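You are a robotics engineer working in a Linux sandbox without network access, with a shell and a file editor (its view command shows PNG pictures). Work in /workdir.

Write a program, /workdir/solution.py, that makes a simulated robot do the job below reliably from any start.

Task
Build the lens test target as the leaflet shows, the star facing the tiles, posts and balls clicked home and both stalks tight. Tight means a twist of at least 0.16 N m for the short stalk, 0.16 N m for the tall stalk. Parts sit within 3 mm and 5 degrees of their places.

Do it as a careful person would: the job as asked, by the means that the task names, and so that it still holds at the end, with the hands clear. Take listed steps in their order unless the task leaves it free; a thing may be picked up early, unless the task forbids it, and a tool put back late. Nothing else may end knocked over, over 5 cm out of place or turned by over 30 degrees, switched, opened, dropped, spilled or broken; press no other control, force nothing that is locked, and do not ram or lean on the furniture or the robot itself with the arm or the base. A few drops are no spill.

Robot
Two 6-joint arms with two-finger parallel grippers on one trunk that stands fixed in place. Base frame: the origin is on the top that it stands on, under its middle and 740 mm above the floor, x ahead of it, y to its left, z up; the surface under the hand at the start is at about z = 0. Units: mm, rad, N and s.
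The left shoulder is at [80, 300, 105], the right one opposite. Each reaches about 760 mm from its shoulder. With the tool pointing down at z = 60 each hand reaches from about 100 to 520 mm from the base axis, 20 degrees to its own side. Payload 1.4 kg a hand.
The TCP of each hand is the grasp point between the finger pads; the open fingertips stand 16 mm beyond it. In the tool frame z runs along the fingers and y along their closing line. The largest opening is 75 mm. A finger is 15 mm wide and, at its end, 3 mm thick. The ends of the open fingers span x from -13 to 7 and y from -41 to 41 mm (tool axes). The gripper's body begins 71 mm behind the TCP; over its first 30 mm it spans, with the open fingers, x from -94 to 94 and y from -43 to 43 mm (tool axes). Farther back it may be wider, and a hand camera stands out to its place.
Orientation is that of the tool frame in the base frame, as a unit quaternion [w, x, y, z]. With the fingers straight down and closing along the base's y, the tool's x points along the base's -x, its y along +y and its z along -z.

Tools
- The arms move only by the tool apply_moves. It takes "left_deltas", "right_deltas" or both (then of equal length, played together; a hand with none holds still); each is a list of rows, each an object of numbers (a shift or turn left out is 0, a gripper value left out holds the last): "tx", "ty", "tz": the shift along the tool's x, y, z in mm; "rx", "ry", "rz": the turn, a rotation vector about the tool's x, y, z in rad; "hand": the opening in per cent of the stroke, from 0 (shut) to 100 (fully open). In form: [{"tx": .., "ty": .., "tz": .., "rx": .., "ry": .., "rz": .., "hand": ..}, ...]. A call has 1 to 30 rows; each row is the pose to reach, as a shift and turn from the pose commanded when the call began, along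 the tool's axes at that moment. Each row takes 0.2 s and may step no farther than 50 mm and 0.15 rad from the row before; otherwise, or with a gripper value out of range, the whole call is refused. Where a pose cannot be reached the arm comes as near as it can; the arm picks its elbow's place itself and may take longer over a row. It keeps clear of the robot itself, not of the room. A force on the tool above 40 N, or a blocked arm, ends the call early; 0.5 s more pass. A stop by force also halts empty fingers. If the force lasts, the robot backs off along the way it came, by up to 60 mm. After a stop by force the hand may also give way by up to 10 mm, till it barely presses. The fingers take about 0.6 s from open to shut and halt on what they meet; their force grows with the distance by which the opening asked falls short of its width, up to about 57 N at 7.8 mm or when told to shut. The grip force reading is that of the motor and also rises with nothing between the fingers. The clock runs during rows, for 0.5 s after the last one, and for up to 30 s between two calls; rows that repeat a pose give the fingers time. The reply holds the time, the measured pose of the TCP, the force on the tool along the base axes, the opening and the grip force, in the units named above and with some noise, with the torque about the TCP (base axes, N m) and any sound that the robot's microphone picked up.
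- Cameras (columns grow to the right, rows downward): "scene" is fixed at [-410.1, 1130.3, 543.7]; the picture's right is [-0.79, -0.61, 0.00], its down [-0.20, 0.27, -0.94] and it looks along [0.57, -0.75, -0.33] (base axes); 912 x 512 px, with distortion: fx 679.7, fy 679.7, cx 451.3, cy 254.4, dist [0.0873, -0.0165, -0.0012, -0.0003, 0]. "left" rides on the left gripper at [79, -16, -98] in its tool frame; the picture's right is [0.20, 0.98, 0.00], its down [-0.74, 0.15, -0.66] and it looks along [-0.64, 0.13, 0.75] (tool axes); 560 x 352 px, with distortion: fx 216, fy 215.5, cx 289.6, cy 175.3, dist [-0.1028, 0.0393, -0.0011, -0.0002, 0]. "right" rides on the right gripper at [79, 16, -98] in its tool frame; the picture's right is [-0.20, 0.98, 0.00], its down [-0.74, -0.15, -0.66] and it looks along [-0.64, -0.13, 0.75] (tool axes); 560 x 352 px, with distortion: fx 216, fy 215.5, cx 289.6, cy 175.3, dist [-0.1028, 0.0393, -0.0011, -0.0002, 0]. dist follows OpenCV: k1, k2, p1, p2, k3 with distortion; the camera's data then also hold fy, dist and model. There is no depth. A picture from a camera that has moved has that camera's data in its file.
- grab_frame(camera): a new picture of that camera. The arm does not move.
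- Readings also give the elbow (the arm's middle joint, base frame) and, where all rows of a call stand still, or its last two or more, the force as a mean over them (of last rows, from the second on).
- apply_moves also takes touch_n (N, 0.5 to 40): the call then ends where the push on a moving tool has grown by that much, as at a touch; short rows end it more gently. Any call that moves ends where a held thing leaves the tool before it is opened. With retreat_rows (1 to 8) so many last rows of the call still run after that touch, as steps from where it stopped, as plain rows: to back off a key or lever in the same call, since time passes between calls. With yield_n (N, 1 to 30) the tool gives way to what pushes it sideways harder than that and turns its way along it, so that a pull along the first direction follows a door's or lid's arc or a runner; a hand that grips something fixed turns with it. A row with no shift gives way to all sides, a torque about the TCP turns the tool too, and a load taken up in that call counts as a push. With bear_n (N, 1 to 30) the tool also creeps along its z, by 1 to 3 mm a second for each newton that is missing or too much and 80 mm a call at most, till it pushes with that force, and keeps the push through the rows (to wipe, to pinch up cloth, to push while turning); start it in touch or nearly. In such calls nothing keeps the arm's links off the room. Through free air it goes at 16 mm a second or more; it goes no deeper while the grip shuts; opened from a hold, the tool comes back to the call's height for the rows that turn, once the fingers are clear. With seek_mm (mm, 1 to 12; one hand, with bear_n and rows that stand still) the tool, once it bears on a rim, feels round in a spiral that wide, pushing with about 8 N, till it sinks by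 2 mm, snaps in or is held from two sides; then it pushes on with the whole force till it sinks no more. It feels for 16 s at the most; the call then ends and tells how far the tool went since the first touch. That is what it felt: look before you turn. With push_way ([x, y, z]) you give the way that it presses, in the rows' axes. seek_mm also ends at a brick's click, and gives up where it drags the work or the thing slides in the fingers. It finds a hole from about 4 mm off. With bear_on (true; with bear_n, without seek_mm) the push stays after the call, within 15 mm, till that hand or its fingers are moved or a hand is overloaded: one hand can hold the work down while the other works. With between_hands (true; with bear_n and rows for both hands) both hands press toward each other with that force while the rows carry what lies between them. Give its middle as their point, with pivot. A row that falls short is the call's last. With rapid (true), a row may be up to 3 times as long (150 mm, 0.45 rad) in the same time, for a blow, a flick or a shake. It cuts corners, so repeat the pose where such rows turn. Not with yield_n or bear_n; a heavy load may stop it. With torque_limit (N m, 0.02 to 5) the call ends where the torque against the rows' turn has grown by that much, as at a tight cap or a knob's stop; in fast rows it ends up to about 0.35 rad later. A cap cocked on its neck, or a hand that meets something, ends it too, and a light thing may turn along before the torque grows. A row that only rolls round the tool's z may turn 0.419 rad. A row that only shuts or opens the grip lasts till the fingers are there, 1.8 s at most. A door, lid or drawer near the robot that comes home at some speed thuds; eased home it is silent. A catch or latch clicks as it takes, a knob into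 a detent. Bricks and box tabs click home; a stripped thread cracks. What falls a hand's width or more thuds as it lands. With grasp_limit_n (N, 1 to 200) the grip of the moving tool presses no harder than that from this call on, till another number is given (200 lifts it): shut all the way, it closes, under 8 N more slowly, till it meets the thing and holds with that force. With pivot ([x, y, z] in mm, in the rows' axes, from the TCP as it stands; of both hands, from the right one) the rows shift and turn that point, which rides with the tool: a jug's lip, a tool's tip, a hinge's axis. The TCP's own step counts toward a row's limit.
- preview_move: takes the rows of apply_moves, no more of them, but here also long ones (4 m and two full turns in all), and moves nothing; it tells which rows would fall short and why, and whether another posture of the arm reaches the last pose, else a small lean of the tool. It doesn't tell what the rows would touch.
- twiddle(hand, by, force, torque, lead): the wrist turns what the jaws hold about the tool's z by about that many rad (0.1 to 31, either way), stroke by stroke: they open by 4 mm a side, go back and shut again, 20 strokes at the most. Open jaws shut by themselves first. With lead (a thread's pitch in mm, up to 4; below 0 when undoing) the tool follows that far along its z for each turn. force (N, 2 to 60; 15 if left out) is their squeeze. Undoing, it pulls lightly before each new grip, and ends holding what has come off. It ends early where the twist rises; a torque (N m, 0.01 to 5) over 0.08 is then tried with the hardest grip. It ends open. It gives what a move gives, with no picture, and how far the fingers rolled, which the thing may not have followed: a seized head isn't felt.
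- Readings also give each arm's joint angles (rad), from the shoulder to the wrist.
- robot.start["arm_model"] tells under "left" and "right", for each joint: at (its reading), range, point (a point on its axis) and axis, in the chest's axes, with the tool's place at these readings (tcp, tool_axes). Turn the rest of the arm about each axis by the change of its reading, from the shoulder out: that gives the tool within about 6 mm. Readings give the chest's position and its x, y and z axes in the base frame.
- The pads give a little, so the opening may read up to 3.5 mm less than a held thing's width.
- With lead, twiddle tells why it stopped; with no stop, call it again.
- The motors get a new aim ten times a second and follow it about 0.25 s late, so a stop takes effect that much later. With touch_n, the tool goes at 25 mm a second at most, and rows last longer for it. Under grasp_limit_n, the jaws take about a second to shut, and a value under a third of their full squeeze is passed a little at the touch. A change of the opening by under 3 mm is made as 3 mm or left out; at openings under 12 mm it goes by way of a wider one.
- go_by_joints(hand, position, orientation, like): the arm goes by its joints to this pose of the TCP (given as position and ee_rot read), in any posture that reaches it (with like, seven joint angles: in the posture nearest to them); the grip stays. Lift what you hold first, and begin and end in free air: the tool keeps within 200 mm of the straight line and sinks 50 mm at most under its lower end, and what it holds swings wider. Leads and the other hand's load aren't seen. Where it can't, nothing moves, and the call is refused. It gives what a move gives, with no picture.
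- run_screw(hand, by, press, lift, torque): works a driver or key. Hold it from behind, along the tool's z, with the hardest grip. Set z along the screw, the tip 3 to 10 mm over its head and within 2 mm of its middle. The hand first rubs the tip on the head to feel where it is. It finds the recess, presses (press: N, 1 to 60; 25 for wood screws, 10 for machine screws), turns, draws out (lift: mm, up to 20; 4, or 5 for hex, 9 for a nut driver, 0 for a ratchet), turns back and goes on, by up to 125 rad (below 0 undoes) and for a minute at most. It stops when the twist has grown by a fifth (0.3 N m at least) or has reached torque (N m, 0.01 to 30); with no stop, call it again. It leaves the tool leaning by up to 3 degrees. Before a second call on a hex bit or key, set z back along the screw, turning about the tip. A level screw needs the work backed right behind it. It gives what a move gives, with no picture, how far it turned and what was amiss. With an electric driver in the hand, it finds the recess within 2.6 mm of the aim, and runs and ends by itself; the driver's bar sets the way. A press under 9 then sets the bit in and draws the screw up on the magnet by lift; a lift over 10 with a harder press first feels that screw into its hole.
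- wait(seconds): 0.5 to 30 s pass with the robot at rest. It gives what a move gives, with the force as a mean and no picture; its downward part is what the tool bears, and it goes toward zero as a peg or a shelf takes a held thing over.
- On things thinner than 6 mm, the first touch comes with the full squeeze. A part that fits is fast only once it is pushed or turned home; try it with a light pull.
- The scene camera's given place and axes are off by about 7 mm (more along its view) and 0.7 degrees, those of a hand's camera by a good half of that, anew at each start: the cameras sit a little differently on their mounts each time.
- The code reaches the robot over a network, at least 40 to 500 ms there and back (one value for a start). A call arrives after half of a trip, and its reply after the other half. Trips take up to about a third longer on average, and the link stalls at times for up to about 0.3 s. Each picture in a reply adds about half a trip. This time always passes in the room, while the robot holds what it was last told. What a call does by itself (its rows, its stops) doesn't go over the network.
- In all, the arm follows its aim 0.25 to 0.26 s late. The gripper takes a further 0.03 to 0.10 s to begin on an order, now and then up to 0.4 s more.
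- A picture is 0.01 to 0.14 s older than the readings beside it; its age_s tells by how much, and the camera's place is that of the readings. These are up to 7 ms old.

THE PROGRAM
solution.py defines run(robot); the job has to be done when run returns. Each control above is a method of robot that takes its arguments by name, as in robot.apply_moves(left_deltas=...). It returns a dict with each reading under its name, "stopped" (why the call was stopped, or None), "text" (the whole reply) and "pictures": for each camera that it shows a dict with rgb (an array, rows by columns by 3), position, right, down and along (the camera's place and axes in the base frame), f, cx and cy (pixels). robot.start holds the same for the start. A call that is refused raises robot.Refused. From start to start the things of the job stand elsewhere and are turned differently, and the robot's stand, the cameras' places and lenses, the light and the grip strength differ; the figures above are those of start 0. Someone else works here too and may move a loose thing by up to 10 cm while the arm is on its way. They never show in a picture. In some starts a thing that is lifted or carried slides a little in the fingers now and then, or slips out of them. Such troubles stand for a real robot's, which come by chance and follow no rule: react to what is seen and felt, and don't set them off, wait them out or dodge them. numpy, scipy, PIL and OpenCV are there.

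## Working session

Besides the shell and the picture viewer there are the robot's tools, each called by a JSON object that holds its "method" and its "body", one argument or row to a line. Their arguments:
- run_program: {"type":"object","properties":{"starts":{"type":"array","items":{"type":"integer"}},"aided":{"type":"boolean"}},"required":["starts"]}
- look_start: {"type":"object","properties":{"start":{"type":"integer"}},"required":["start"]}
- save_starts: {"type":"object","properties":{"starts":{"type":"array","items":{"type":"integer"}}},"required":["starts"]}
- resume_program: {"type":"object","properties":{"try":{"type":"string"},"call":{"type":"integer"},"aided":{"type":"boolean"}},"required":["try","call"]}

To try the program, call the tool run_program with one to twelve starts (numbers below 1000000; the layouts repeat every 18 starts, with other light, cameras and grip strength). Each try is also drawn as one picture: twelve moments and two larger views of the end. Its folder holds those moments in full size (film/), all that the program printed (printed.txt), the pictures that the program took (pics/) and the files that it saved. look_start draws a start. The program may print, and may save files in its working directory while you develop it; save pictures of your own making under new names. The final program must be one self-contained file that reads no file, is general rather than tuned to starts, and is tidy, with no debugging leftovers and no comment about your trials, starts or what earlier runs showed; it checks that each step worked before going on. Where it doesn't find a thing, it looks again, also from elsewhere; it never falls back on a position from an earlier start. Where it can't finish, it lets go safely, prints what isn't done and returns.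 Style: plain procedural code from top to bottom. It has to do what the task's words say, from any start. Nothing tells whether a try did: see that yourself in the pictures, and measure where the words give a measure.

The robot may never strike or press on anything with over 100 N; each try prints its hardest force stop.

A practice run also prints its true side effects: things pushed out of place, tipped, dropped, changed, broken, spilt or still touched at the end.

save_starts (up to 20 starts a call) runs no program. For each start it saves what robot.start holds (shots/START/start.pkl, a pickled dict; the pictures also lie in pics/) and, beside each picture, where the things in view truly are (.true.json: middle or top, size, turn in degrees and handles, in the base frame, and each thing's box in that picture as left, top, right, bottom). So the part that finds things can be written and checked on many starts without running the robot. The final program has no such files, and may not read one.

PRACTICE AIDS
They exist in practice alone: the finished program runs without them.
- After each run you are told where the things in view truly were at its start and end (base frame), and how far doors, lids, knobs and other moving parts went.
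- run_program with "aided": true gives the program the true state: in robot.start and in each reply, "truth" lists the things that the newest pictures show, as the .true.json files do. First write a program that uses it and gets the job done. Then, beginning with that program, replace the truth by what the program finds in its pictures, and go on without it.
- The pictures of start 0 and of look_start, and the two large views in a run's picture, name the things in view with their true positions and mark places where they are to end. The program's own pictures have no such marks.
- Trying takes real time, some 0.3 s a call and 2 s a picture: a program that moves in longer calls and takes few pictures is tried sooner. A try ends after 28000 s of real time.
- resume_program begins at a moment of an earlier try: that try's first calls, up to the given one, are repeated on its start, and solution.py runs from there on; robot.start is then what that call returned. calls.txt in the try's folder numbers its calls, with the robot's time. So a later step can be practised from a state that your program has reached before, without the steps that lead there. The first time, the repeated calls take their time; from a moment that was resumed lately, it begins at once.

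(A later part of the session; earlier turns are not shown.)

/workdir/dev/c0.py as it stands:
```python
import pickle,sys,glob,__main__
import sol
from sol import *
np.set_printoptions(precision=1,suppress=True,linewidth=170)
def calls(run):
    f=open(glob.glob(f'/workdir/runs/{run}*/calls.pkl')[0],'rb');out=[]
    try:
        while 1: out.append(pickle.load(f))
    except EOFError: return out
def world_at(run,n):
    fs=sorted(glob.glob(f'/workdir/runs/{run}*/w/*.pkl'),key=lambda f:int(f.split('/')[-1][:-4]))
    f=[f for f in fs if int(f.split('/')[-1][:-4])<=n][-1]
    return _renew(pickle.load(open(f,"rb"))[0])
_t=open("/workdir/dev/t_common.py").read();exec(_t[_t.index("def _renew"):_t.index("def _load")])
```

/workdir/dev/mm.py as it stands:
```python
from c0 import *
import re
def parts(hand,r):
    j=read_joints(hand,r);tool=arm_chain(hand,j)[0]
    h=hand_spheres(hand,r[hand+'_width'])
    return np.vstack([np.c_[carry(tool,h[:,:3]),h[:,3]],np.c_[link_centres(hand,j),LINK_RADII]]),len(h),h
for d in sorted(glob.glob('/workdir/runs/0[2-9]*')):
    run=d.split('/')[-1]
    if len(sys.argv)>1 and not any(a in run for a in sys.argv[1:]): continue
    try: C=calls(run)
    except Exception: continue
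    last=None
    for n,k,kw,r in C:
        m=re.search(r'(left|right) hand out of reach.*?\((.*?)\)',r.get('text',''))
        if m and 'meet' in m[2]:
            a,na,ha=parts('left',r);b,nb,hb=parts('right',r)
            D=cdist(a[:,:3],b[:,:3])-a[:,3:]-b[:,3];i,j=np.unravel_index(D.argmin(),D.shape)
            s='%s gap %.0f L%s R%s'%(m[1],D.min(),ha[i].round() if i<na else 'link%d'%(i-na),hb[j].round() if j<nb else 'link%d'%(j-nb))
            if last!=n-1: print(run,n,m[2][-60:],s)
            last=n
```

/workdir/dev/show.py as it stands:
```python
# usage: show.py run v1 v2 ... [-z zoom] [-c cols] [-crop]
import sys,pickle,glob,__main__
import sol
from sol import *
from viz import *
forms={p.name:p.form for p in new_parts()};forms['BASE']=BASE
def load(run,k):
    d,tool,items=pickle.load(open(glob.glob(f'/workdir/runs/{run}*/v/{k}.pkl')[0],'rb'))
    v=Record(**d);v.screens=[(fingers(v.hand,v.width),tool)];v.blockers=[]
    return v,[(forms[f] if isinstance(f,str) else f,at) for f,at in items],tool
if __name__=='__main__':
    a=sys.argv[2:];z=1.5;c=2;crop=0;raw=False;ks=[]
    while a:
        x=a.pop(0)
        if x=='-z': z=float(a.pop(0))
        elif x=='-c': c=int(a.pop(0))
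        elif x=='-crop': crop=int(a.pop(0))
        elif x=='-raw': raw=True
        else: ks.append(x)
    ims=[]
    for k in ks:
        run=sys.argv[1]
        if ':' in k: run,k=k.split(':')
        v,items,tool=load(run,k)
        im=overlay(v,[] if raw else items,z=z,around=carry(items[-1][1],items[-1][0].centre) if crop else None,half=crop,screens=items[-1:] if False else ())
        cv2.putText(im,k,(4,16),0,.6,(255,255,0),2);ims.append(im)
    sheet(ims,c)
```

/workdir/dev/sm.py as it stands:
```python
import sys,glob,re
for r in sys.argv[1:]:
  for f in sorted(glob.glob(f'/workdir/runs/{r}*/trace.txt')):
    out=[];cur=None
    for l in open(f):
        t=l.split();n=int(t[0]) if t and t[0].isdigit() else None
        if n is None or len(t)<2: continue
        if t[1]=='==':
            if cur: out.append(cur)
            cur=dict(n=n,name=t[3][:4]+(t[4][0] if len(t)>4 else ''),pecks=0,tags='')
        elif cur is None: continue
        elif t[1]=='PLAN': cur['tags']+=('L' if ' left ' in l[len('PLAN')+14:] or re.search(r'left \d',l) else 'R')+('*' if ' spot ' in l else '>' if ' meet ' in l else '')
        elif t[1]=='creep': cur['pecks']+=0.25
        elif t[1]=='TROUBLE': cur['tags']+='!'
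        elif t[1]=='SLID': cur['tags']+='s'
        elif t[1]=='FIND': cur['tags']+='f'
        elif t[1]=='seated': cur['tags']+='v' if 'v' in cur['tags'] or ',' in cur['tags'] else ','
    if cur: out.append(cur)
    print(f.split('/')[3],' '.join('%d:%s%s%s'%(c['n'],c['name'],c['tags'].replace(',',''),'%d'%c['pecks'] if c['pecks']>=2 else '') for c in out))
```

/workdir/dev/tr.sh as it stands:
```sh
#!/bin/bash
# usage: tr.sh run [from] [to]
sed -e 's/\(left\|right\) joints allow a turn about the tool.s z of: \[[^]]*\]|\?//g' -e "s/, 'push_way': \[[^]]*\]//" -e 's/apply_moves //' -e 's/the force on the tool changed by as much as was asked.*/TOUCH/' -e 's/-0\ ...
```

{"method": "run_program", "body": {
  "starts": [36,37,38,39,40,46]
}}

```text
start 36: the program ran to its end; ended at 1355 s after 736 calls; force stops 0; side effects: none; picture: runs/032_start36/film.png
truly, at the start (base frame, mm): target base middle [380.0, 130.0, 24.0], turned -90.0 degrees; white tile middle [458.0, 528.0, 17.0], turned 34.0 degrees; grey tile middle [237.0, 502.0, 17.0], turned 172.0 degrees; black tile middle [396.0, 419.0, 17.0], turned 46.0 degrees; teal tile middle [342.0, 393.0, 17.0], turned -1.0 degrees; purple tile middle [479.0, 346.0, 17.0], turned 67.0 degrees; yellow tile middle [182.0, 414.0, 13.0], turned 172.0 degrees; red tile middle [507.0, 429.0, 17.0], turned -47.0 degrees; green tile middle [395.0, 366.0, 17.0], turned 35.0 degrees; blue tile middle [240.0, 277.0, 17.0], turned -86.0 degrees; star chart middle [482.0, -140.0, 59.0], turned -90.0 degrees; orange rail middle [209.0, 82.0, 14.0], turned 92.0 degrees; focus ramp middle [387.0, -313.0, 40.0], turned -5.0 degrees; grooved post middle [420.0, -70.0, 74.0], turned -90.0 degrees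; grooved post middle [420.0, -135.0, 74.0], turned -90.0 degrees; short stalk middle [344.0, -96.0, 18.0], turned -26.0 degrees
truly, at the end (base frame, mm): target base middle [380.0, 130.0, 24.0], turned -90.0 degrees; white tile middle [399.0, 176.0, 30.0], turned -90.0 degrees; grey tile middle [398.0, 130.0, 30.0], turned 0.0 degrees; black tile middle [399.0, 84.0, 30.0], turned -90.0 degrees; teal tile middle [352.0, 176.0, 30.0], turned -90.0 degrees; purple tile middle [352.0, 131.0, 30.0], turned -90.0 degrees; yellow tile middle [353.0, 84.0, 30.0], turned -180.0 degrees; red tile middle [306.0, 176.0, 30.0], turned -90.0 degrees; green tile middle [307.0, 130.0, 30.0], turned 0.0 degrees; blue tile middle [306.0, 84.0, 30.0], turned -90.0 degrees; star chart middle [460.0, 129.0, 93.0], turned -90.0 degrees; orange rail middle [460.0, 130.0, 152.0], turned 90.0 degrees; focus ramp middle [345.0, 16.0, 55.0], turned -90.0 degrees; grooved post middle [460.0, 215.0, 94.0], turned -90.0 degrees; grooved post middle [460.0, 45.0, 94.0], turned -90.0 degrees; short stalk middle [312.0, 243.0, 55.0], turned 2.0 degrees
The short stalk took a twist of 0.32 N m.
The tall stalk took a twist of 0.61 N m.
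The lens test target is built.

start 37: the program ran to its end; ended at 953 s after 467 calls; force stops 0; side effects: tgt chart is still touched; picture: runs/032_start37/film.png
truly, at the start (base frame, mm): target base middle [380.0, -20.0, 24.0], turned -90.0 degrees; white tile middle [421.0, 333.0, 17.0], turned 170.0 degrees; grey tile middle [229.0, 356.0, 17.0], turned 113.0 degrees; black tile middle [525.0, 250.0, 14.0], turned 174.0 degrees; purple tile middle [486.0, 181.0, 17.0], turned 60.0 degrees; yellow tile middle [265.0, 224.0, 17.0], turned -94.0 degrees; red tile middle [354.0, 236.0, 17.0], turned -151.0 degrees; blue tile middle [438.0, 406.0, 15.0], turned 47.0 degrees; star chart middle [482.0, -290.0, 59.0], turned -90.0 degrees; orange rail middle [219.0, -100.0, 14.0], turned -88.0 degrees; focus ramp middle [341.0, -393.0, 42.0], turned 104.0 degrees; grooved post middle [420.0, -220.0, 74.0], turned -90.0 degrees; grooved post middle [420.0, -286.0, 74.0], turned -88.0 degrees; short stalk middle [345.0, -220.0, 35.0], turned -90.0 degrees; mirror ball middle [295.0, -215.0, 25.0], turned -117.0 degrees; tall stalk middle [316.0, -334.0, 18.0], turned 166.0 degrees
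truly, at the end (base frame, mm): target base middle [380.0, -20.0, 24.0], turned -90.0 degrees; white tile middle [399.0, 26.0, 30.0], turned 0.0 degrees; blue tile middle [306.0, -66.0, 30.0], turned 90.0 degrees; star chart middle [149.0, -520.0, 225.0], turned 109.0 degrees; orange rail middle [219.0, -100.0, 14.0], turned -88.0 degrees; focus ramp middle [341.0, -393.0, 42.0], turned 104.0 degrees; grooved post middle [460.0, 65.0, 94.0], turned -90.0 degrees; grooved post middle [460.0, -105.0, 94.0], turned -89.0 degrees; short stalk middle [345.0, -220.0, 35.0], turned -90.0 degrees; mirror ball middle [295.0, -215.0, 25.0], turned -117.0 degrees; tall stalk middle [316.0, -335.0, 18.0], turned 166.0 degrees; grey ball middle [172.0, -280.0, 17.0], turned 159.0 degrees; lens cloth middle [287.0, -676.0, 16.0], its own corners [[259.0, -602.0, 1.0], [267.0, -683.0, 1.0], [351.0, -792.0, 1.0], [229.0, -702.0, 1.0]], 24% lying open; orange t-shirt middle [334.0, 654.0, 35.0], its own corners (two of the hem, then the upper outer ends) [[394.0, 678.0, 1.0], [343.0, 631.0, 1.0], [228.0, 665.0, 1.0], [310.0, 693.0, 1.0]], the middle of its top edge [318.0, 675.0, 77.0], 17% lying open
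While working on the blue tile: the left arm was held up (it fell short).
While working on the blue tile: the left arm was held up (it fell short).
While working on the star chart: there is no clear way for the left arm.
While working on the star chart: the fingers did not get the star chart.
While working on the star chart: the fingers did not get the star chart.
While working on the star chart: the fingers did not get the star chart.
While working on the star chart: the fingers did not get the star chart.
While working on the star chart: the fingers did not get the star chart.
While working on the star chart: the fingers did not get the star chart.
While working on the star chart: the fingers did not get the star chart.
While working on the star chart: the fingers did not get the star chart.
While working on the star chart: the fingers did not get the star chart.
Stopped: the star chart could not be put in.
Not done: star chart, rail, ramp, short stalk, tall stalk, mirror ball, grey ball.

start 38: the program ran to its end; ended at 3466 s after 1822 calls; force stops 0; side effects: none; picture: runs/032_start38/film.png
truly, at the start (base frame, mm): target base middle [380.0, -270.0, 24.0], turned -90.0 degrees; white tile middle [331.0, -84.0, 17.0], turned -70.0 degrees; grey tile middle [225.0, 95.0, 17.0], turned -42.0 degrees; black tile middle [357.0, -12.0, 17.0], turned 107.0 degrees; teal tile middle [224.0, -78.0, 17.0], turned 163.0 degrees; purple tile middle [499.0, -56.0, 17.0], turned -105.0 degrees; yellow tile middle [243.0, 42.0, 17.0], turned 25.0 degrees; red tile middle [231.0, -133.0, 17.0], turned 154.0 degrees; green tile middle [443.0, 139.0, 17.0], turned -62.0 degrees; blue tile middle [407.0, 1.0, 17.0], turned 140.0 degrees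; star chart middle [482.0, -540.0, 59.0], turned -90.0 degrees; orange rail middle [184.0, -280.0, 13.0], turned 115.0 degrees; focus ramp middle [339.0, -650.0, 42.0], turned -178.0 degrees; grooved post middle [420.0, -470.0, 74.0], turned -90.0 degrees; grooved post middle [420.0, -535.0, 74.0], turned -90.0 degrees; short stalk middle [345.0, -470.0, 35.0], turned -90.0 degrees
truly, at the end (base frame, mm): target base middle [380.0, -270.0, 24.0], turned -90.0 degrees; black tile middle [399.0, -316.0, 30.0], turned -90.0 degrees; teal tile middle [352.0, -224.0, 30.0], turned -180.0 degrees; purple tile middle [353.0, -270.0, 30.0], turned 1.0 degrees; yellow tile middle [353.0, -316.0, 30.0], turned -90.0 degrees; red tile middle [306.0, -224.0, 30.0], turned 90.0 degrees; green tile middle [307.0, -270.0, 30.0], turned -89.0 degrees; blue tile middle [306.0, -316.0, 30.0], turned 90.0 degrees; star chart middle [461.0, -269.0, 93.0], turned -90.0 degrees; orange rail middle [460.0, -271.0, 152.0], turned 90.0 degrees; focus ramp middle [346.0, -384.0, 55.0], turned -90.0 degrees; grooved post middle [460.0, -355.0, 94.0], turned -89.0 degrees; short stalk middle [312.0, -157.0, 55.0], turned 94.0 degrees; orange t-shirt middle [334.0, 404.0, 35.0], its own corners (two of the hem, then the upper outer ends) [[394.0, 428.0, 1.0], [343.0, 381.0, 1.0], [228.0, 415.0, 1.0], [310.0, 443.0, 1.0]], the middle of its top edge [318.0, 425.0, 77.0], 17% lying open; cream work board middle [355.0, -270.0, 12.0], turned -90.0 degrees
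While working on the black tile: the black tile is not where it was.
The short stalk took a twist of 0.32 N m.
The tall stalk took a twist of 0.32 N m.
While working on the grey ball: the grey ball does not sit in its place.
While working on the grey ball: the grey ball is nowhere to be seen.
While working on the grey ball: the grey ball is nowhere to be seen.
While working on the grey ball: the grey ball is nowhere to be seen.
While working on the grey ball: the grey ball is nowhere to be seen.
While working on the grey ball: the grey ball is nowhere to be seen.
While working on the grey ball: the grey ball is nowhere to be seen.
While working on the grey ball: the grey ball is nowhere to be seen.
While working on the grey ball: the grey ball is nowhere to be seen.
While working on the grey ball: the grey ball is nowhere to be seen.
Stopped: the grey ball could not be put in.
Not done: grey ball.

start 39: the program ran to its end; ended at 1940 s after 936 calls; force stops 0; side effects: none; picture: runs/032_start39/film.png
truly, at the start (base frame, mm): target base middle [380.0, 130.0, 24.0], turned -90.0 degrees; white tile middle [494.0, 440.0, 17.0], turned 69.0 degrees; grey tile middle [240.0, 445.0, 17.0], turned -98.0 degrees; black tile middle [403.0, 453.0, 17.0], turned 167.0 degrees; teal tile middle [481.0, 514.0, 17.0], turned -101.0 degrees; purple tile middle [378.0, 337.0, 17.0], turned 79.0 degrees; yellow tile middle [127.0, 403.0, 9.0], turned -90.0 degrees; red tile middle [329.0, 335.0, 17.0], turned 101.0 degrees; green tile middle [274.0, 337.0, 17.0], turned 164.0 degrees; blue tile middle [414.0, 514.0, 17.0], turned -116.0 degrees; star chart middle [482.0, -140.0, 59.0], turned -90.0 degrees; orange rail middle [179.0, 152.0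, 12.0], turned -60.0 degrees; focus ramp middle [350.0, -277.0, 42.0], turned 69.0 degrees; grooved post middle [420.0, -70.0, 74.0], turned -90.0 degrees; grooved post middle [420.0, -135.0, 74.0], turned -90.0 degrees; short stalk middle [345.0, -70.0, 35.0], turned -90.0 degrees
truly, at the end (base frame, mm): target base middle [380.0, 130.0, 24.0], turned -90.0 degrees; white tile middle [399.0, 176.0, 30.0], turned 0.0 degrees; grey tile middle [399.0, 130.0, 30.0], turned 90.0 degrees; black tile middle [398.0, 84.0, 30.0], turned 0.0 degrees; teal tile middle [353.0, 176.0, 30.0], turned 179.0 degrees; purple tile middle [353.0, 131.0, 30.0], turned 0.0 degrees; yellow tile middle [353.0, 84.0, 30.0], turned -90.0 degrees; red tile middle [307.0, 176.0, 30.0], turned 90.0 degrees; green tile middle [307.0, 130.0, 30.0], turned -180.0 degrees; blue tile middle [306.0, 84.0, 30.0], turned -90.0 degrees; star chart middle [460.0, 130.0, 93.0], turned -90.0 degrees; orange rail middle [461.0, 129.0, 152.0], turned 90.0 degrees; focus ramp middle [345.0, 16.0, 55.0], turned -90.0 degrees; grooved post middle [460.0, 215.0, 94.0], turned -90.0 degrees; grooved post middle [460.0, 45.0, 94.0], turned -90.0 degrees; short stalk middle [312.0, 243.0, 55.0], turned -40.0 degrees
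The short stalk took a twist of 0.35 N m.
The tall stalk took a twist of 0.40 N m.
While working on the mirror ball: the mirror ball does not go in.
The lens test target is built.

start 40: the program ran to its end; ended at 1740 s after 892 calls; force stops 0; side effects: none; picture: runs/032_start40/film.png
truly, at the start (base frame, mm): target base middle [380.0, -20.0, 24.0], turned -90.0 degrees; white tile middle [473.0, 329.0, 17.0], turned 73.0 degrees; grey tile middle [244.0, 323.0, 17.0], turned 18.0 degrees; black tile middle [381.0, 389.0, 17.0], turned -51.0 degrees; teal tile middle [298.0, 182.0, 17.0], turned 48.0 degrees; purple tile middle [451.0, 180.0, 17.0], turned -73.0 degrees; yellow tile middle [179.0, 296.0, 13.0], turned 132.0 degrees; red tile middle [526.0, 243.0, 14.0], turned 36.0 degrees; green tile middle [401.0, 312.0, 17.0], turned 48.0 degrees; blue tile middle [387.0, 217.0, 17.0], turned -107.0 degrees; star chart middle [482.0, -290.0, 59.0], turned -90.0 degrees; orange rail middle [124.0, 23.0, 6.0], turned -87.0 degrees; focus ramp middle [335.0, -365.0, 42.0], turned -90.0 degrees; grooved post middle [420.0, -220.0, 74.0], turned -90.0 degrees; grooved post middle [420.0, -284.0, 74.0], turned -88.0 degrees; short stalk middle [345.0, -220.0, 35.0], turned -90.0 degrees
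truly, at the end (base frame, mm): target base middle [380.0, -20.0, 24.0], turned -90.0 degrees; white tile middle [398.0, 26.0, 30.0], turned -90.0 degrees; grey tile middle [398.0, -20.0, 30.0], turned -90.0 degrees; black tile middle [398.0, -66.0, 30.0], turned 180.0 degrees; teal tile middle [352.0, 26.0, 30.0], turned 90.0 degrees; purple tile middle [353.0, -19.0, 30.0], turned -90.0 degrees; yellow tile middle [353.0, -66.0, 30.0], turned 0.0 degrees; red tile middle [307.0, 26.0, 30.0], turned 0.0 degrees; green tile middle [307.0, -20.0, 30.0], turned 0.0 degrees; blue tile middle [306.0, -66.0, 30.0], turned 0.0 degrees; star chart middle [460.0, -21.0, 93.0], turned -90.0 degrees; orange rail middle [461.0, -21.0, 152.0], turned -90.0 degrees; focus ramp middle [345.0, -134.0, 55.0], turned -90.0 degrees; grooved post middle [460.0, 65.0, 94.0], turned -90.0 degrees; grooved post middle [460.0, -105.0, 94.0], turned -90.0 degrees; short stalk middle [312.0, 93.0, 55.0], turned -131.0 degrees
While working on the grey tile: the grey tile is not where it was.
While working on the rail: the fingers did not get the rail.
While working on the rail: the fingers did not get the rail.
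The short stalk took a twist of 0.39 N m.
The tall stalk took a twist of 0.37 N m.
While working on the grey ball: the grey ball is not where it was.
While working on the grey ball: the grey ball is not where it was.
The lens test target is built.

start 46: the program ran to its end; ended at 1911 s after 825 calls; force stops 0; side effects: none; picture: runs/032_start46/film.png
truly, at the start (base frame, mm): target base middle [380.0, -70.0, 24.0], turned -90.0 degrees; white tile middle [331.0, 130.0, 17.0], turned -67.0 degrees; grey tile middle [242.0, 269.0, 17.0], turned -178.0 degrees; black tile middle [223.0, 109.0, 17.0], turned 76.0 degrees; teal tile middle [401.0, 231.0, 17.0], turned -154.0 degrees; purple tile middle [462.0, 139.0, 17.0], turned -72.0 degrees; yellow tile middle [180.0, 171.0, 13.0], turned 161.0 degrees; red tile middle [347.0, 298.0, 17.0], turned 28.0 degrees; green tile middle [468.0, 327.0, 17.0], turned 111.0 degrees; blue tile middle [400.0, 304.0, 17.0], turned -55.0 degrees; star chart middle [482.0, -340.0, 59.0], turned -90.0 degrees; orange rail middle [165.0, -56.0, 11.0], turned -116.0 degrees; focus ramp middle [348.0, -408.0, 42.0], turned 75.0 degrees; grooved post middle [420.0, -270.0, 74.0], turned -90.0 degrees; grooved post middle [420.0, -335.0, 74.0], turned -90.0 degrees; short stalk middle [332.0, -254.0, 18.0], turned -51.0 degrees
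truly, at the end (base frame, mm): target base middle [380.0, -70.0, 24.0], turned -90.0 degrees; white tile middle [398.0, -24.0, 30.0], turned -180.0 degrees; grey tile middle [399.0, -69.0, 30.0], turned 180.0 degrees; black tile middle [398.0, -115.0, 30.0], turned 0.0 degrees; teal tile middle [353.0, -24.0, 30.0], turned 180.0 degrees; purple tile middle [352.0, -69.0, 30.0], turned -89.0 degrees; yellow tile middle [352.0, -116.0, 30.0], turned 91.0 degrees; red tile middle [307.0, -23.0, 30.0], turned 0.0 degrees; green tile middle [306.0, -70.0, 30.0], turned 90.0 degrees; blue tile middle [306.0, -115.0, 30.0], turned 180.0 degrees; star chart middle [460.0, -70.0, 93.0], turned -90.0 degrees; orange rail middle [460.0, -70.0, 152.0], turned -90.0 degrees; focus ramp middle [345.0, -184.0, 55.0], turned -90.0 degrees; grooved post middle [460.0, 15.0, 94.0], turned -89.0 degrees; grooved post middle [460.0, -155.0, 94.0], turned -90.0 degrees; mirror ball middle [312.0, 43.0, 96.0], turned 88.0 degrees
While working on the rail: the fingers did not get the rail.
The short stalk took a twist of 0.32 N m.
The tall stalk took a twist of 0.34 N m.
The lens test target is built.
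```

```bash
cd /workdir/dev; export OMP_NUM_THREADS=1; python3 sm.py 032; python3 mm.py 032; W=200 ./tr.sh 032_start37 195 400 | grep -v 'creep\|  settle\|stroke\|witness\|seated\|miss \| base \|far \| over ' | head -90
```

```text
032_start36 84:blactLv 112:greytL 132:whittL 153:yelltL 174:purptLs 195:tealtL 215:bluetL 234:greetL 253:redtL 272:righpR 299:leftpL 329:starcR 361:railL 388:rampR 415:shorsR> 509:tallsR> 651:mirrbR 689:greybRvvvvvvvvvvvv 736:end
032_start37 81:blactLs 100:greytL 120:whittL 141:yelltL 160:purptL 180:tealtL 199:bluetL! 209:bluet! 211:bluet 219:bluetL 238:greetL 257:redtL 276:righpRs 301:leftpR 326:starcR>s! 339:starcs! 349:starcs! 365:starcs! 383:starcs! 397:starcs! 411:starc! 425:starcs! 442:starcs! 453:starcs! 467:end
032_start38 86:blactR! 90:blactfR 119:greytR 138:whittR 157:yelltR 177:purptR 196:tealtR 215:bluetR 235:greetR2 265:redtR 286:righpR 312:leftpR 341:starcR>s8 448:railR> 488:rampR 518:shorsR 604:tallsR 722:mirrbfR*s 775:mirrbR 811:greybRsssvv!6 898:greybffff! 1007:greybffff! 1106:greybffff! 1210:greybffff! 1313:greybffff! 1414:greybffff! 1517:greybffff! 1616:greybffff! 1721:greybffff! 1822:end
032_start39 80:blactLv 109:greytL2 143:whittL 166:yelltL 185:purptLs 205:tealtL 225:bluetL 245:greetL 266:redtL 288:righpR 316:leftpL 343:starcR 376:railL 405:rampR* 420:rampR2 456:shorsL 543:tallsR> 694:mirrbRs!16 833:mirrb 842:mirrbR2 888:greybLsvvvvvvvvvvvv 936:end
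032_start40 85:blactL 106:greytL! 108:greytfL 142:whittL 163:yelltL* 179:yelltLs 200:purptL 221:tealtL 240:bluetL 261:greetL 282:redtL 304:righpR 330:leftpR2 369:starcR> 418:railR! 427:railfL! 442:railfR> 495:rampR 523:shorsL* 541:shorsL 624:tallsR* 641:tallsL 773:mirrbR 809:greybR! 813:greybfR! 823:greybfR* 846:greybRvvvvvvvvvvvv 892:end
032_start46 80:blactR 103:greytL 125:whittL 147:yelltRs 170:purptL 191:tealtL 210:bluetL 229:greetL 249:redtL 268:righpR 294:leftpR 320:starcR>2 376:railR! 395:railfL> 444:rampR* 459:rampR 487:shorsR>s 585:tallsR* 602:tallsL 741:mirrbR 776:greybRvvvvvvvvvvvv 825:end
032_start46 379 m would meet the robot's body; short by 6.0 mm and 0.017 rad right gap 235 Llink2 Rlink10
032_start46 381 arm would meet the robot's body; short by 7.0 mm and 0.0 rad right gap 235 Llink2 Rlink10
032_start46 395 m would meet the robot's body; short by 8.0 mm and 0.017 rad right gap 235 Llink2 Rlink10
199 == saved blue tile
199 PLAN blue tile left 0.55 direct [-2.9 0 25.2] [0.2 0 -1.0]
202 spot blue tile 0.61 0.84 [0.1 1.5 -0.6 -0.6 -0.2 0.2] <v37>
205    > {'touch_n': 12} F [-5.8 -2.5 -0.2] w 43.90 
208 in hand 0.88 47 [-0.6 -0.1 0 -0.2 0.2 -0.3] free 0.91 [-0.9 -0.4 0.7 -0.5 0.6 -0.6] <v38>
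209 TROUBLE blue tile the left arm was held up (it fell short)
209 == saved blue tile
209 travel left 2
211 TROUBLE blue tile the left arm was held up (it fell short)
211 == saved blue tile
211 travel left 1
214 in hand 0.73 47 [-0.1 -0.1 -0.1 0.1 0.1 0] free 0.75 [0.5 0.4 -0.6 1.7 -2.3 -0.1] <v39>
219 == saved blue tile
219 PLAN blue tile left 0.17 direct [0.0 2.9 25.2] [0 -0.2 -1.0]
221 spot blue tile 0.64 0.97 [-1.1 -1.9 -0.4 -0.5 0.1 0] <v40>
223    > {'touch_n': 12} F [4.1 2.9 0.2] w 43.90 
226 in hand 0.73 46 [0.4 0 -0.2 0.3 0.1 0] free 0.77 [0.4 0.1 -0.3 1.8 1.0 -0.1] <v41>
228 in hand 0.89 46 [-0.1 -0.1 0 -0.1 -1.0 0] free 0.95 [0.2 -0.1 0 -0.2 -2.1 -0.1] <v43>
238 == saved green tile
238 PLAN green tile left 0.14 direct [0.0 1.0 25.5] [0 0 -1.0]
240 spot green tile 0.68 0.92 [0.1 -1.0 0 -0.8 -0.2 -0.2] <v46>
242    > {'touch_n': 12} F [1.7 -1.1 1.5] w 43.90 
245 in hand 0.85 44 [0.3 0 0 -0.2 -0.4 -0.1] free 0.87 [0.6 -0.1 -0.2 -0.5 -0.9 -0.1] <v47>
247 in hand 0.93 43 [0.2 0 0 0.1 -0.6 0.1] free 0.96 [0.4 0.1 0 0.2 -1.2 0.2] <v49>
257 == saved red tile
257 PLAN red tile left 0.10 direct [-1.0 0 25.5] [0 0 -1.0]
259 spot red tile 0.59 0.96 [0 -0.6 -0.3 -0.5 0.1 0] <v52>
261    > {'touch_n': 12} F [-0.7 0.3 1.7] w 43.90 
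264 in hand 0.69 45 [0.2 0 -0.5 0.1 0 0] free 0.75 [0.4 0.1 -1.1 2.6 1.7 -0.1] <v53>
266 in hand 0.84 46 [-0.1 0.3 0.1 -0.3 0.2 0.1] free 0.86 [-0.2 0.7 1.0 -0.6 0.3 0.2] <v55>
276 == saved right post
276 PLAN right post right 0.45 direct [0 0.2 73.2] [0.0 0.3 -1.0]
280 spot right post 0.21 0.67 [2.7 -0.7 0.1 0.3 0.4 0.5] <v58>
282    > {'touch_n': 12} F [-0.4 0.6 1.8] w 32.00 
285 in hand 0.71 119 [-0.2 0.8 -0.5 -0.2 0 -0.4] free 0.71 [-0.2 1.0 -0.8 0 -0.1 -0.6] <v59>
289 in hand 0.53 281 [0.4 0.1 -2.0 -0.3 -0.2 -1.0] free 0.58 [0.4 -0.3 -1.7 -1.0 -0.1 -1.1] <v62>
289 SLID
296   press 5 [0.1 -0.7 7.7] joints off [-2.4 -3.2 -0.8 -0.1 10.9 4.4] trim [0.1 -10.9 -4.4] lead 10.20
297   press 10 [-5.5 -2.5 12.2] joints off [-2.2 1.4 -10.0 6.5 13.8 1.3] trim [-6.4 -24.7 -5.7] lead 21.87
298    > {} F [1.0 0.7 18.7] w 15.50 heard: snap
298   press 14 [1.0 0.7 18.7] joints off [-1.8 -2.9 -5.3 0.6 10.7 0.8] trim [-7.0 -35.4 -6.6] lead 31.45
301 == saved left post
301 PLAN left post right 0.95 direct [-2.8 0 71.4] [0.7 0 -0.7]
302 get clear 5
305 spot left post 0.15 0.69 [-0.7 -0.9 0.2 -0.5 0.6 -0.1] <v64>
307    > {'touch_n': 12} F [-1.9 -0.3 1.0] w 35.60 
310 in hand 0.58 70 [0.8 0.9 -0.4 0.3 -0.3 0.1] free 0.58 [0.6 1.0 -0.3 0.4 0.7 0.4] <v65>
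314 in hand 0.58 155 [-2.1 0 0.3 0.1 2.0 -0.6] free 0.60 [-2.7 0.1 1.8 0.2 2.8 -0.8] <v68>
321   press 5 [-0.4 1.1 4.1] joints off [-0.1 -6.7 8.1 -13.3 -8.3 4.1] trim [13.3 8.3 -4.1] lead 16.68
322   press 10 [1.1 2.9 12.6] joints off [-0.7 -5.6 2.4 -9.5 -5.7 2.7] trim [22.8 14.0 -6.8] lead 36.19
323    > {} F [0.7 4.0 16.5] w 19.40 heard: snap
323   press 14 [0.7 4.0 16.5] joints off [0.2 -12.3 13.6 -14.5 -7.7 -2.2] trim [37.3 21.7 -4.6] lead 51.34
326 == saved star chart
326 PLAN star chart right 7.58 meet [-1.9 -68.6 54.3] [0.0 0.3 -0.9]
327 get clear 2
331 spot star chart 0.41 0.89 [1.0 0 0.8 0.3 -2.9 -0.2] <v70>
333    > {'touch_n': 12} F [0.6 -1.2 1.2] w 20.50 
337 in hand 0.82 68 [-0.8 -0.1 -0.2 -0.1 0.4 0.2] free 0.86 [-0.4 0.6 -1.6 -0.9 0.6 0.1] <v71>
339 in hand 0.39 64 [0.5 0.2 0.5 0.1 -0.5 -0.1] free 0.68 [-15.1 -36.9 -13.2 -34.8 9.2 -27.4] <v72>
339 SLID
339 TROUBLE star chart there is no clear way for the left arm
339 == saved star chart
341 in hand 03 86 [0 0 0 -0.1 0 0.1] free 0.31 [-5.2 2.5 6.6 2.9 -0.3 2.1] <v73>
341 SLID
344 spot star chart 0.22 0.45 [8.2 -1.2 4.0 -0.4 -2.9 0.9] <v74>
346    > {'touch_n': 12} F [-3.5 14.1 9.9] w 19.80 
349 TROUBLE star chart the fingers did not get the star chart
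349 == saved star chart
353 in hand 02 81 [0.1 -0.1 0.3 -0.4 -0.2 0.1] free 0.47 [11.0 -4.4 -4.2 -1.5 0.1 -2.1] <v75>
353 SLID
356 spot star chart 0.10 0.28 [-1.3 0.2 -3.5 -0.2 3.7 0.2] <v76>
361    > {'touch_n': 12} F [-4.6 7.4 -5.1] w 19.80 
365 TROUBLE star chart the fingers did not get the star chart
365 == saved star chart
369 in hand 0.38 89 [0.0 0.3 0.5 0.4 -0.2 0.1] free 0.70 [-3.5 3.0 8.0 4.6 -0.5 2.3] <v77>
369 SLID
372 spot star chart 0.15 0.35 [-0.8 -0.5 0.2 -1.6 -1.0 1.5] <v78>
377    > {'touch_n': 12} F [-2.7 5.1 2.5] w 19.80 
383 TROUBLE star chart the fingers did not get the star chart
383 == saved star chart
387 in hand 0.58 82 [0.7 1.2 1.2 1.1 -0.8 0.6] free 0.81 [4.9 -6.8 -18.8 -5.9 -1.0 -5.8] <v79>
387 SLID
390 spot star chart 08 0.24 [2.0 -0.9 0.7 -0.4 1.2 -0.8] <v80>
393    > {'touch_n': 12} F [-2.8 3.8 -3.1] w 19.80 
397 TROUBLE star chart the fingers did not get the star chart
397 == saved star chart
```

```bash
cd /workdir/dev; export OMP_NUM_THREADS=1; python3 show.py 032_start37 70 71 72 73 74 77 -z 1.4 -c 2; cat ../src/74_search.py | sed -n '/^def read_print/,$p'; grep -n "def read_print" ../src/*
```

```text
def read_print(view, at, screens):
    """The pose of the chart, slid and turned in its plane, in which its print best matches a view."""
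    face, step = at @ FACE, 1.25
    grid = level_grid(step, (-130, -110), (130, 110))
    spots, seen = project(view, carry(face, grid))
    seen &= unscreened(view, carry(face, grid.reshape(-1, 3)), view.screens + screens).reshape(seen.shape)
    light = np.log(read_at(view.rgb, spots).mean(2) + 10)
    field = np.clip(light - cv2.blur(light, (9, 9)), -0.4, 0.4) * seen
    patch = level_grid(step / 2, (-70, -47), (70, 47))
    ink = np.zeros(patch.shape[:2], np.float32)
    cv2.fillPoly(ink, [np.round((corners[:, 1::-1] + (47, 70)) * 32 / step).astype(np.int32) for corners in INK], 1, shift=4)
    values, yaws = (cv2.blur(ink, (18, 18)) - ink).ravel(), np.arange(-36, 37, 1.5) * DEG
    scores = np.array([swept(field, patch.reshape(-1, 3), values, yaw, step) for yaw in yaws])
    best, row, column = np.unravel_index(scores.argmax(), scores.shape)
    return face @ pose(grid[row, column], turn(yaws[best] * EZ)) @ inverse(FACE)


def fit_print(views, at, screens):
    """Fits the chart, near this pose, in the views that face its print; None if there is no such view."""
    views = [view for view in views if len(seen_edges(view, CHART, at, screens)[0]) > 280]
    starts = [read_print(view, at, screens) for view in views]
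    return fits(CHART, starts, views, (4, 3, 2, 2), belief(3, 2), None, screens) if views else None


def glitters(form, at, views, screens):
    """Whether the brightness on a ball departs from smooth shading, as on a mirror; None if too little of it shows."""
    flat = np.vstack([ring(radius, 0, count=3 * radius) for radius in range(2, 15, 2)])
    cap, centre = flat + np.sqrt(19 ** 2 - (flat ** 2).sum(1, keepdims=True)) * EZ, carry(at, BALL_MIDDLE * EZ)
    misses = []
    for view in views:
        points = centre + cap @ swing(EZ, view.at[:3, 3] - centre).T
        spots, seen = project(view, points)
        seen &= unscreened(view, points, view.screens + screens + [(shape(form.solids[1:]), at)], 2)
        if seen.mean() > 0.5:
            light, terms = np.log(read_at(view.rgb, spots[seen]) + 3).mean(1), np.c_[cap, np.ones(len(cap))][seen]
            misses.append(np.median(np.abs(light - terms @ np.linalg.lstsq(terms, light, rcond=None)[0])))
    return bool(np.median(misses) > 0.065) if misses else None


def colour_match(form, at, views, screens):
    """From 0 to 1: how well the views show the colours of the shape's solids, and show them nowhere round it."""
    matches, spills = [], [0.0]
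    painted = [piece for piece in form.solids if piece.colour]
    if painted[0].ball and glitters(form, at, views, screens) is (painted[0].colour != "mirror"):
        return 0.0
    for piece in painted:
        middle = piece.corners.mean(0)
        inner = middle + 6 * np.vstack([np.eye(3), -np.eye(3)]) if piece.ball else middle + 0.6 * (piece.corners - middle)
        others = [(shape([other]), at) for other in painted if other.colour != piece.colour]
        points, values = carry(at, inner), []
        for view in views:
            values.extend(likeness(tints_at(view, view.tint, points[unscreened(view, points, screens + others)]), piece.colour))
        matches.append((np.nansum(values) + 0.5) / (np.isfinite(values).sum() + 1))
    for view in views:
        points, ways, _, contour = seen_edges(view, form, at, screens)
        points, ways = carry(at, points[contour]), ways[contour] @ at[:3, :3].T
        beyond = points + np.cross(ways, view.at[:3, 3] - points) * 3.5 / view.lens[0]
        tint = tints_at(view, view.tint, beyond[unscreened(view, beyond, screens + [(form, at)], 0)])
        spills.extend(np.max([likeness(tint, piece.colour) for piece in painted], 0))
    return np.mean(matches) * (1 - np.nanmean(spills)) ** 2


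def best_views(world, views, form, at, screens, count):
    """The views that show a shape largest."""
    sizes = [len(seen_edges(view, form, at, screens)[0]) / np.linalg.norm(view.at[:3, 3] - carry(at, form.centre)) ** 2
             for view in views]
    chosen = [views[index] for index in np.argsort(sizes)[::-1][:count] if sizes[index] > 0.2 * max(sizes)]
    for view in chosen:
        if not hasattr(view, "tint"):
            view.tint = tints(view, world.arms[view.hand].white)
    return chosen


def rivals(world, part, at):
    """The poses that are easily mistaken for this one."""
    form, middle = part.form, carry(at, part.form.centre)
    if part.kind not in ("tile", "ball"):
        length = at[:3, np.argmax(form.high - form.low)]
        turned = [at @ spin(EZ, angle * DEG) for angle in (45, 90, 135)] if part.kind == "post" else []
        return turned + [shifted(at, length * slide) for slide in (-15, -7, 7, 15) if abs(length[2]) < 0.7]
    spot = pose([*middle[:2], floor_at(world, middle)])
    yaws = (0, 30, 60, 90, 120, 150) if part.kind == "tile" else range(0, 360, 40)
    return [spot @ spin(EZ, yaw * DEG) @ resting(form, rest) for rest in part.rests
            for yaw in (yaws if tilt(rest) > 0.1 else yaws[:1 if form.round_z else 3])]


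def appraise(world, part, starts, views, prior=belief((6, 6, 4), (5, 5, 15)), slack=1.2, rounds=3):
    """Fits a part from several first poses, then from the rivals of the best.
    Gives the result whose edges and colours agree best, with that score."""
    screens, best = known_things(world, part), Record(score=0.0, support=0.0)
    for _ in range(rounds):
        before = best.score
        for at in starts:
            near = best_views(world, views, part.form, at, screens, 5)
            result = fit_shape(part.form, at, near, (7, 5, 3, 2), prior, None, screens, slack)
            if result.support > best.score and room(carry(result.at, part.form.centre)[None], np.zeros(1), screens) > 0:
                result.colour = colour_match(part.form, result.at, near, screens)
                result.score = result.support * (0.2 + 0.8 * result.colour) * result.count / (result.count + 20)
                best = result if result.score > best.score else best
        if best.score < before + 0.03 or best.score > 0.7:
            return best
        starts = rivals(world, part, best.at)
    return best
../src/74_search.py:81:def read_print(view, at, screens):
```

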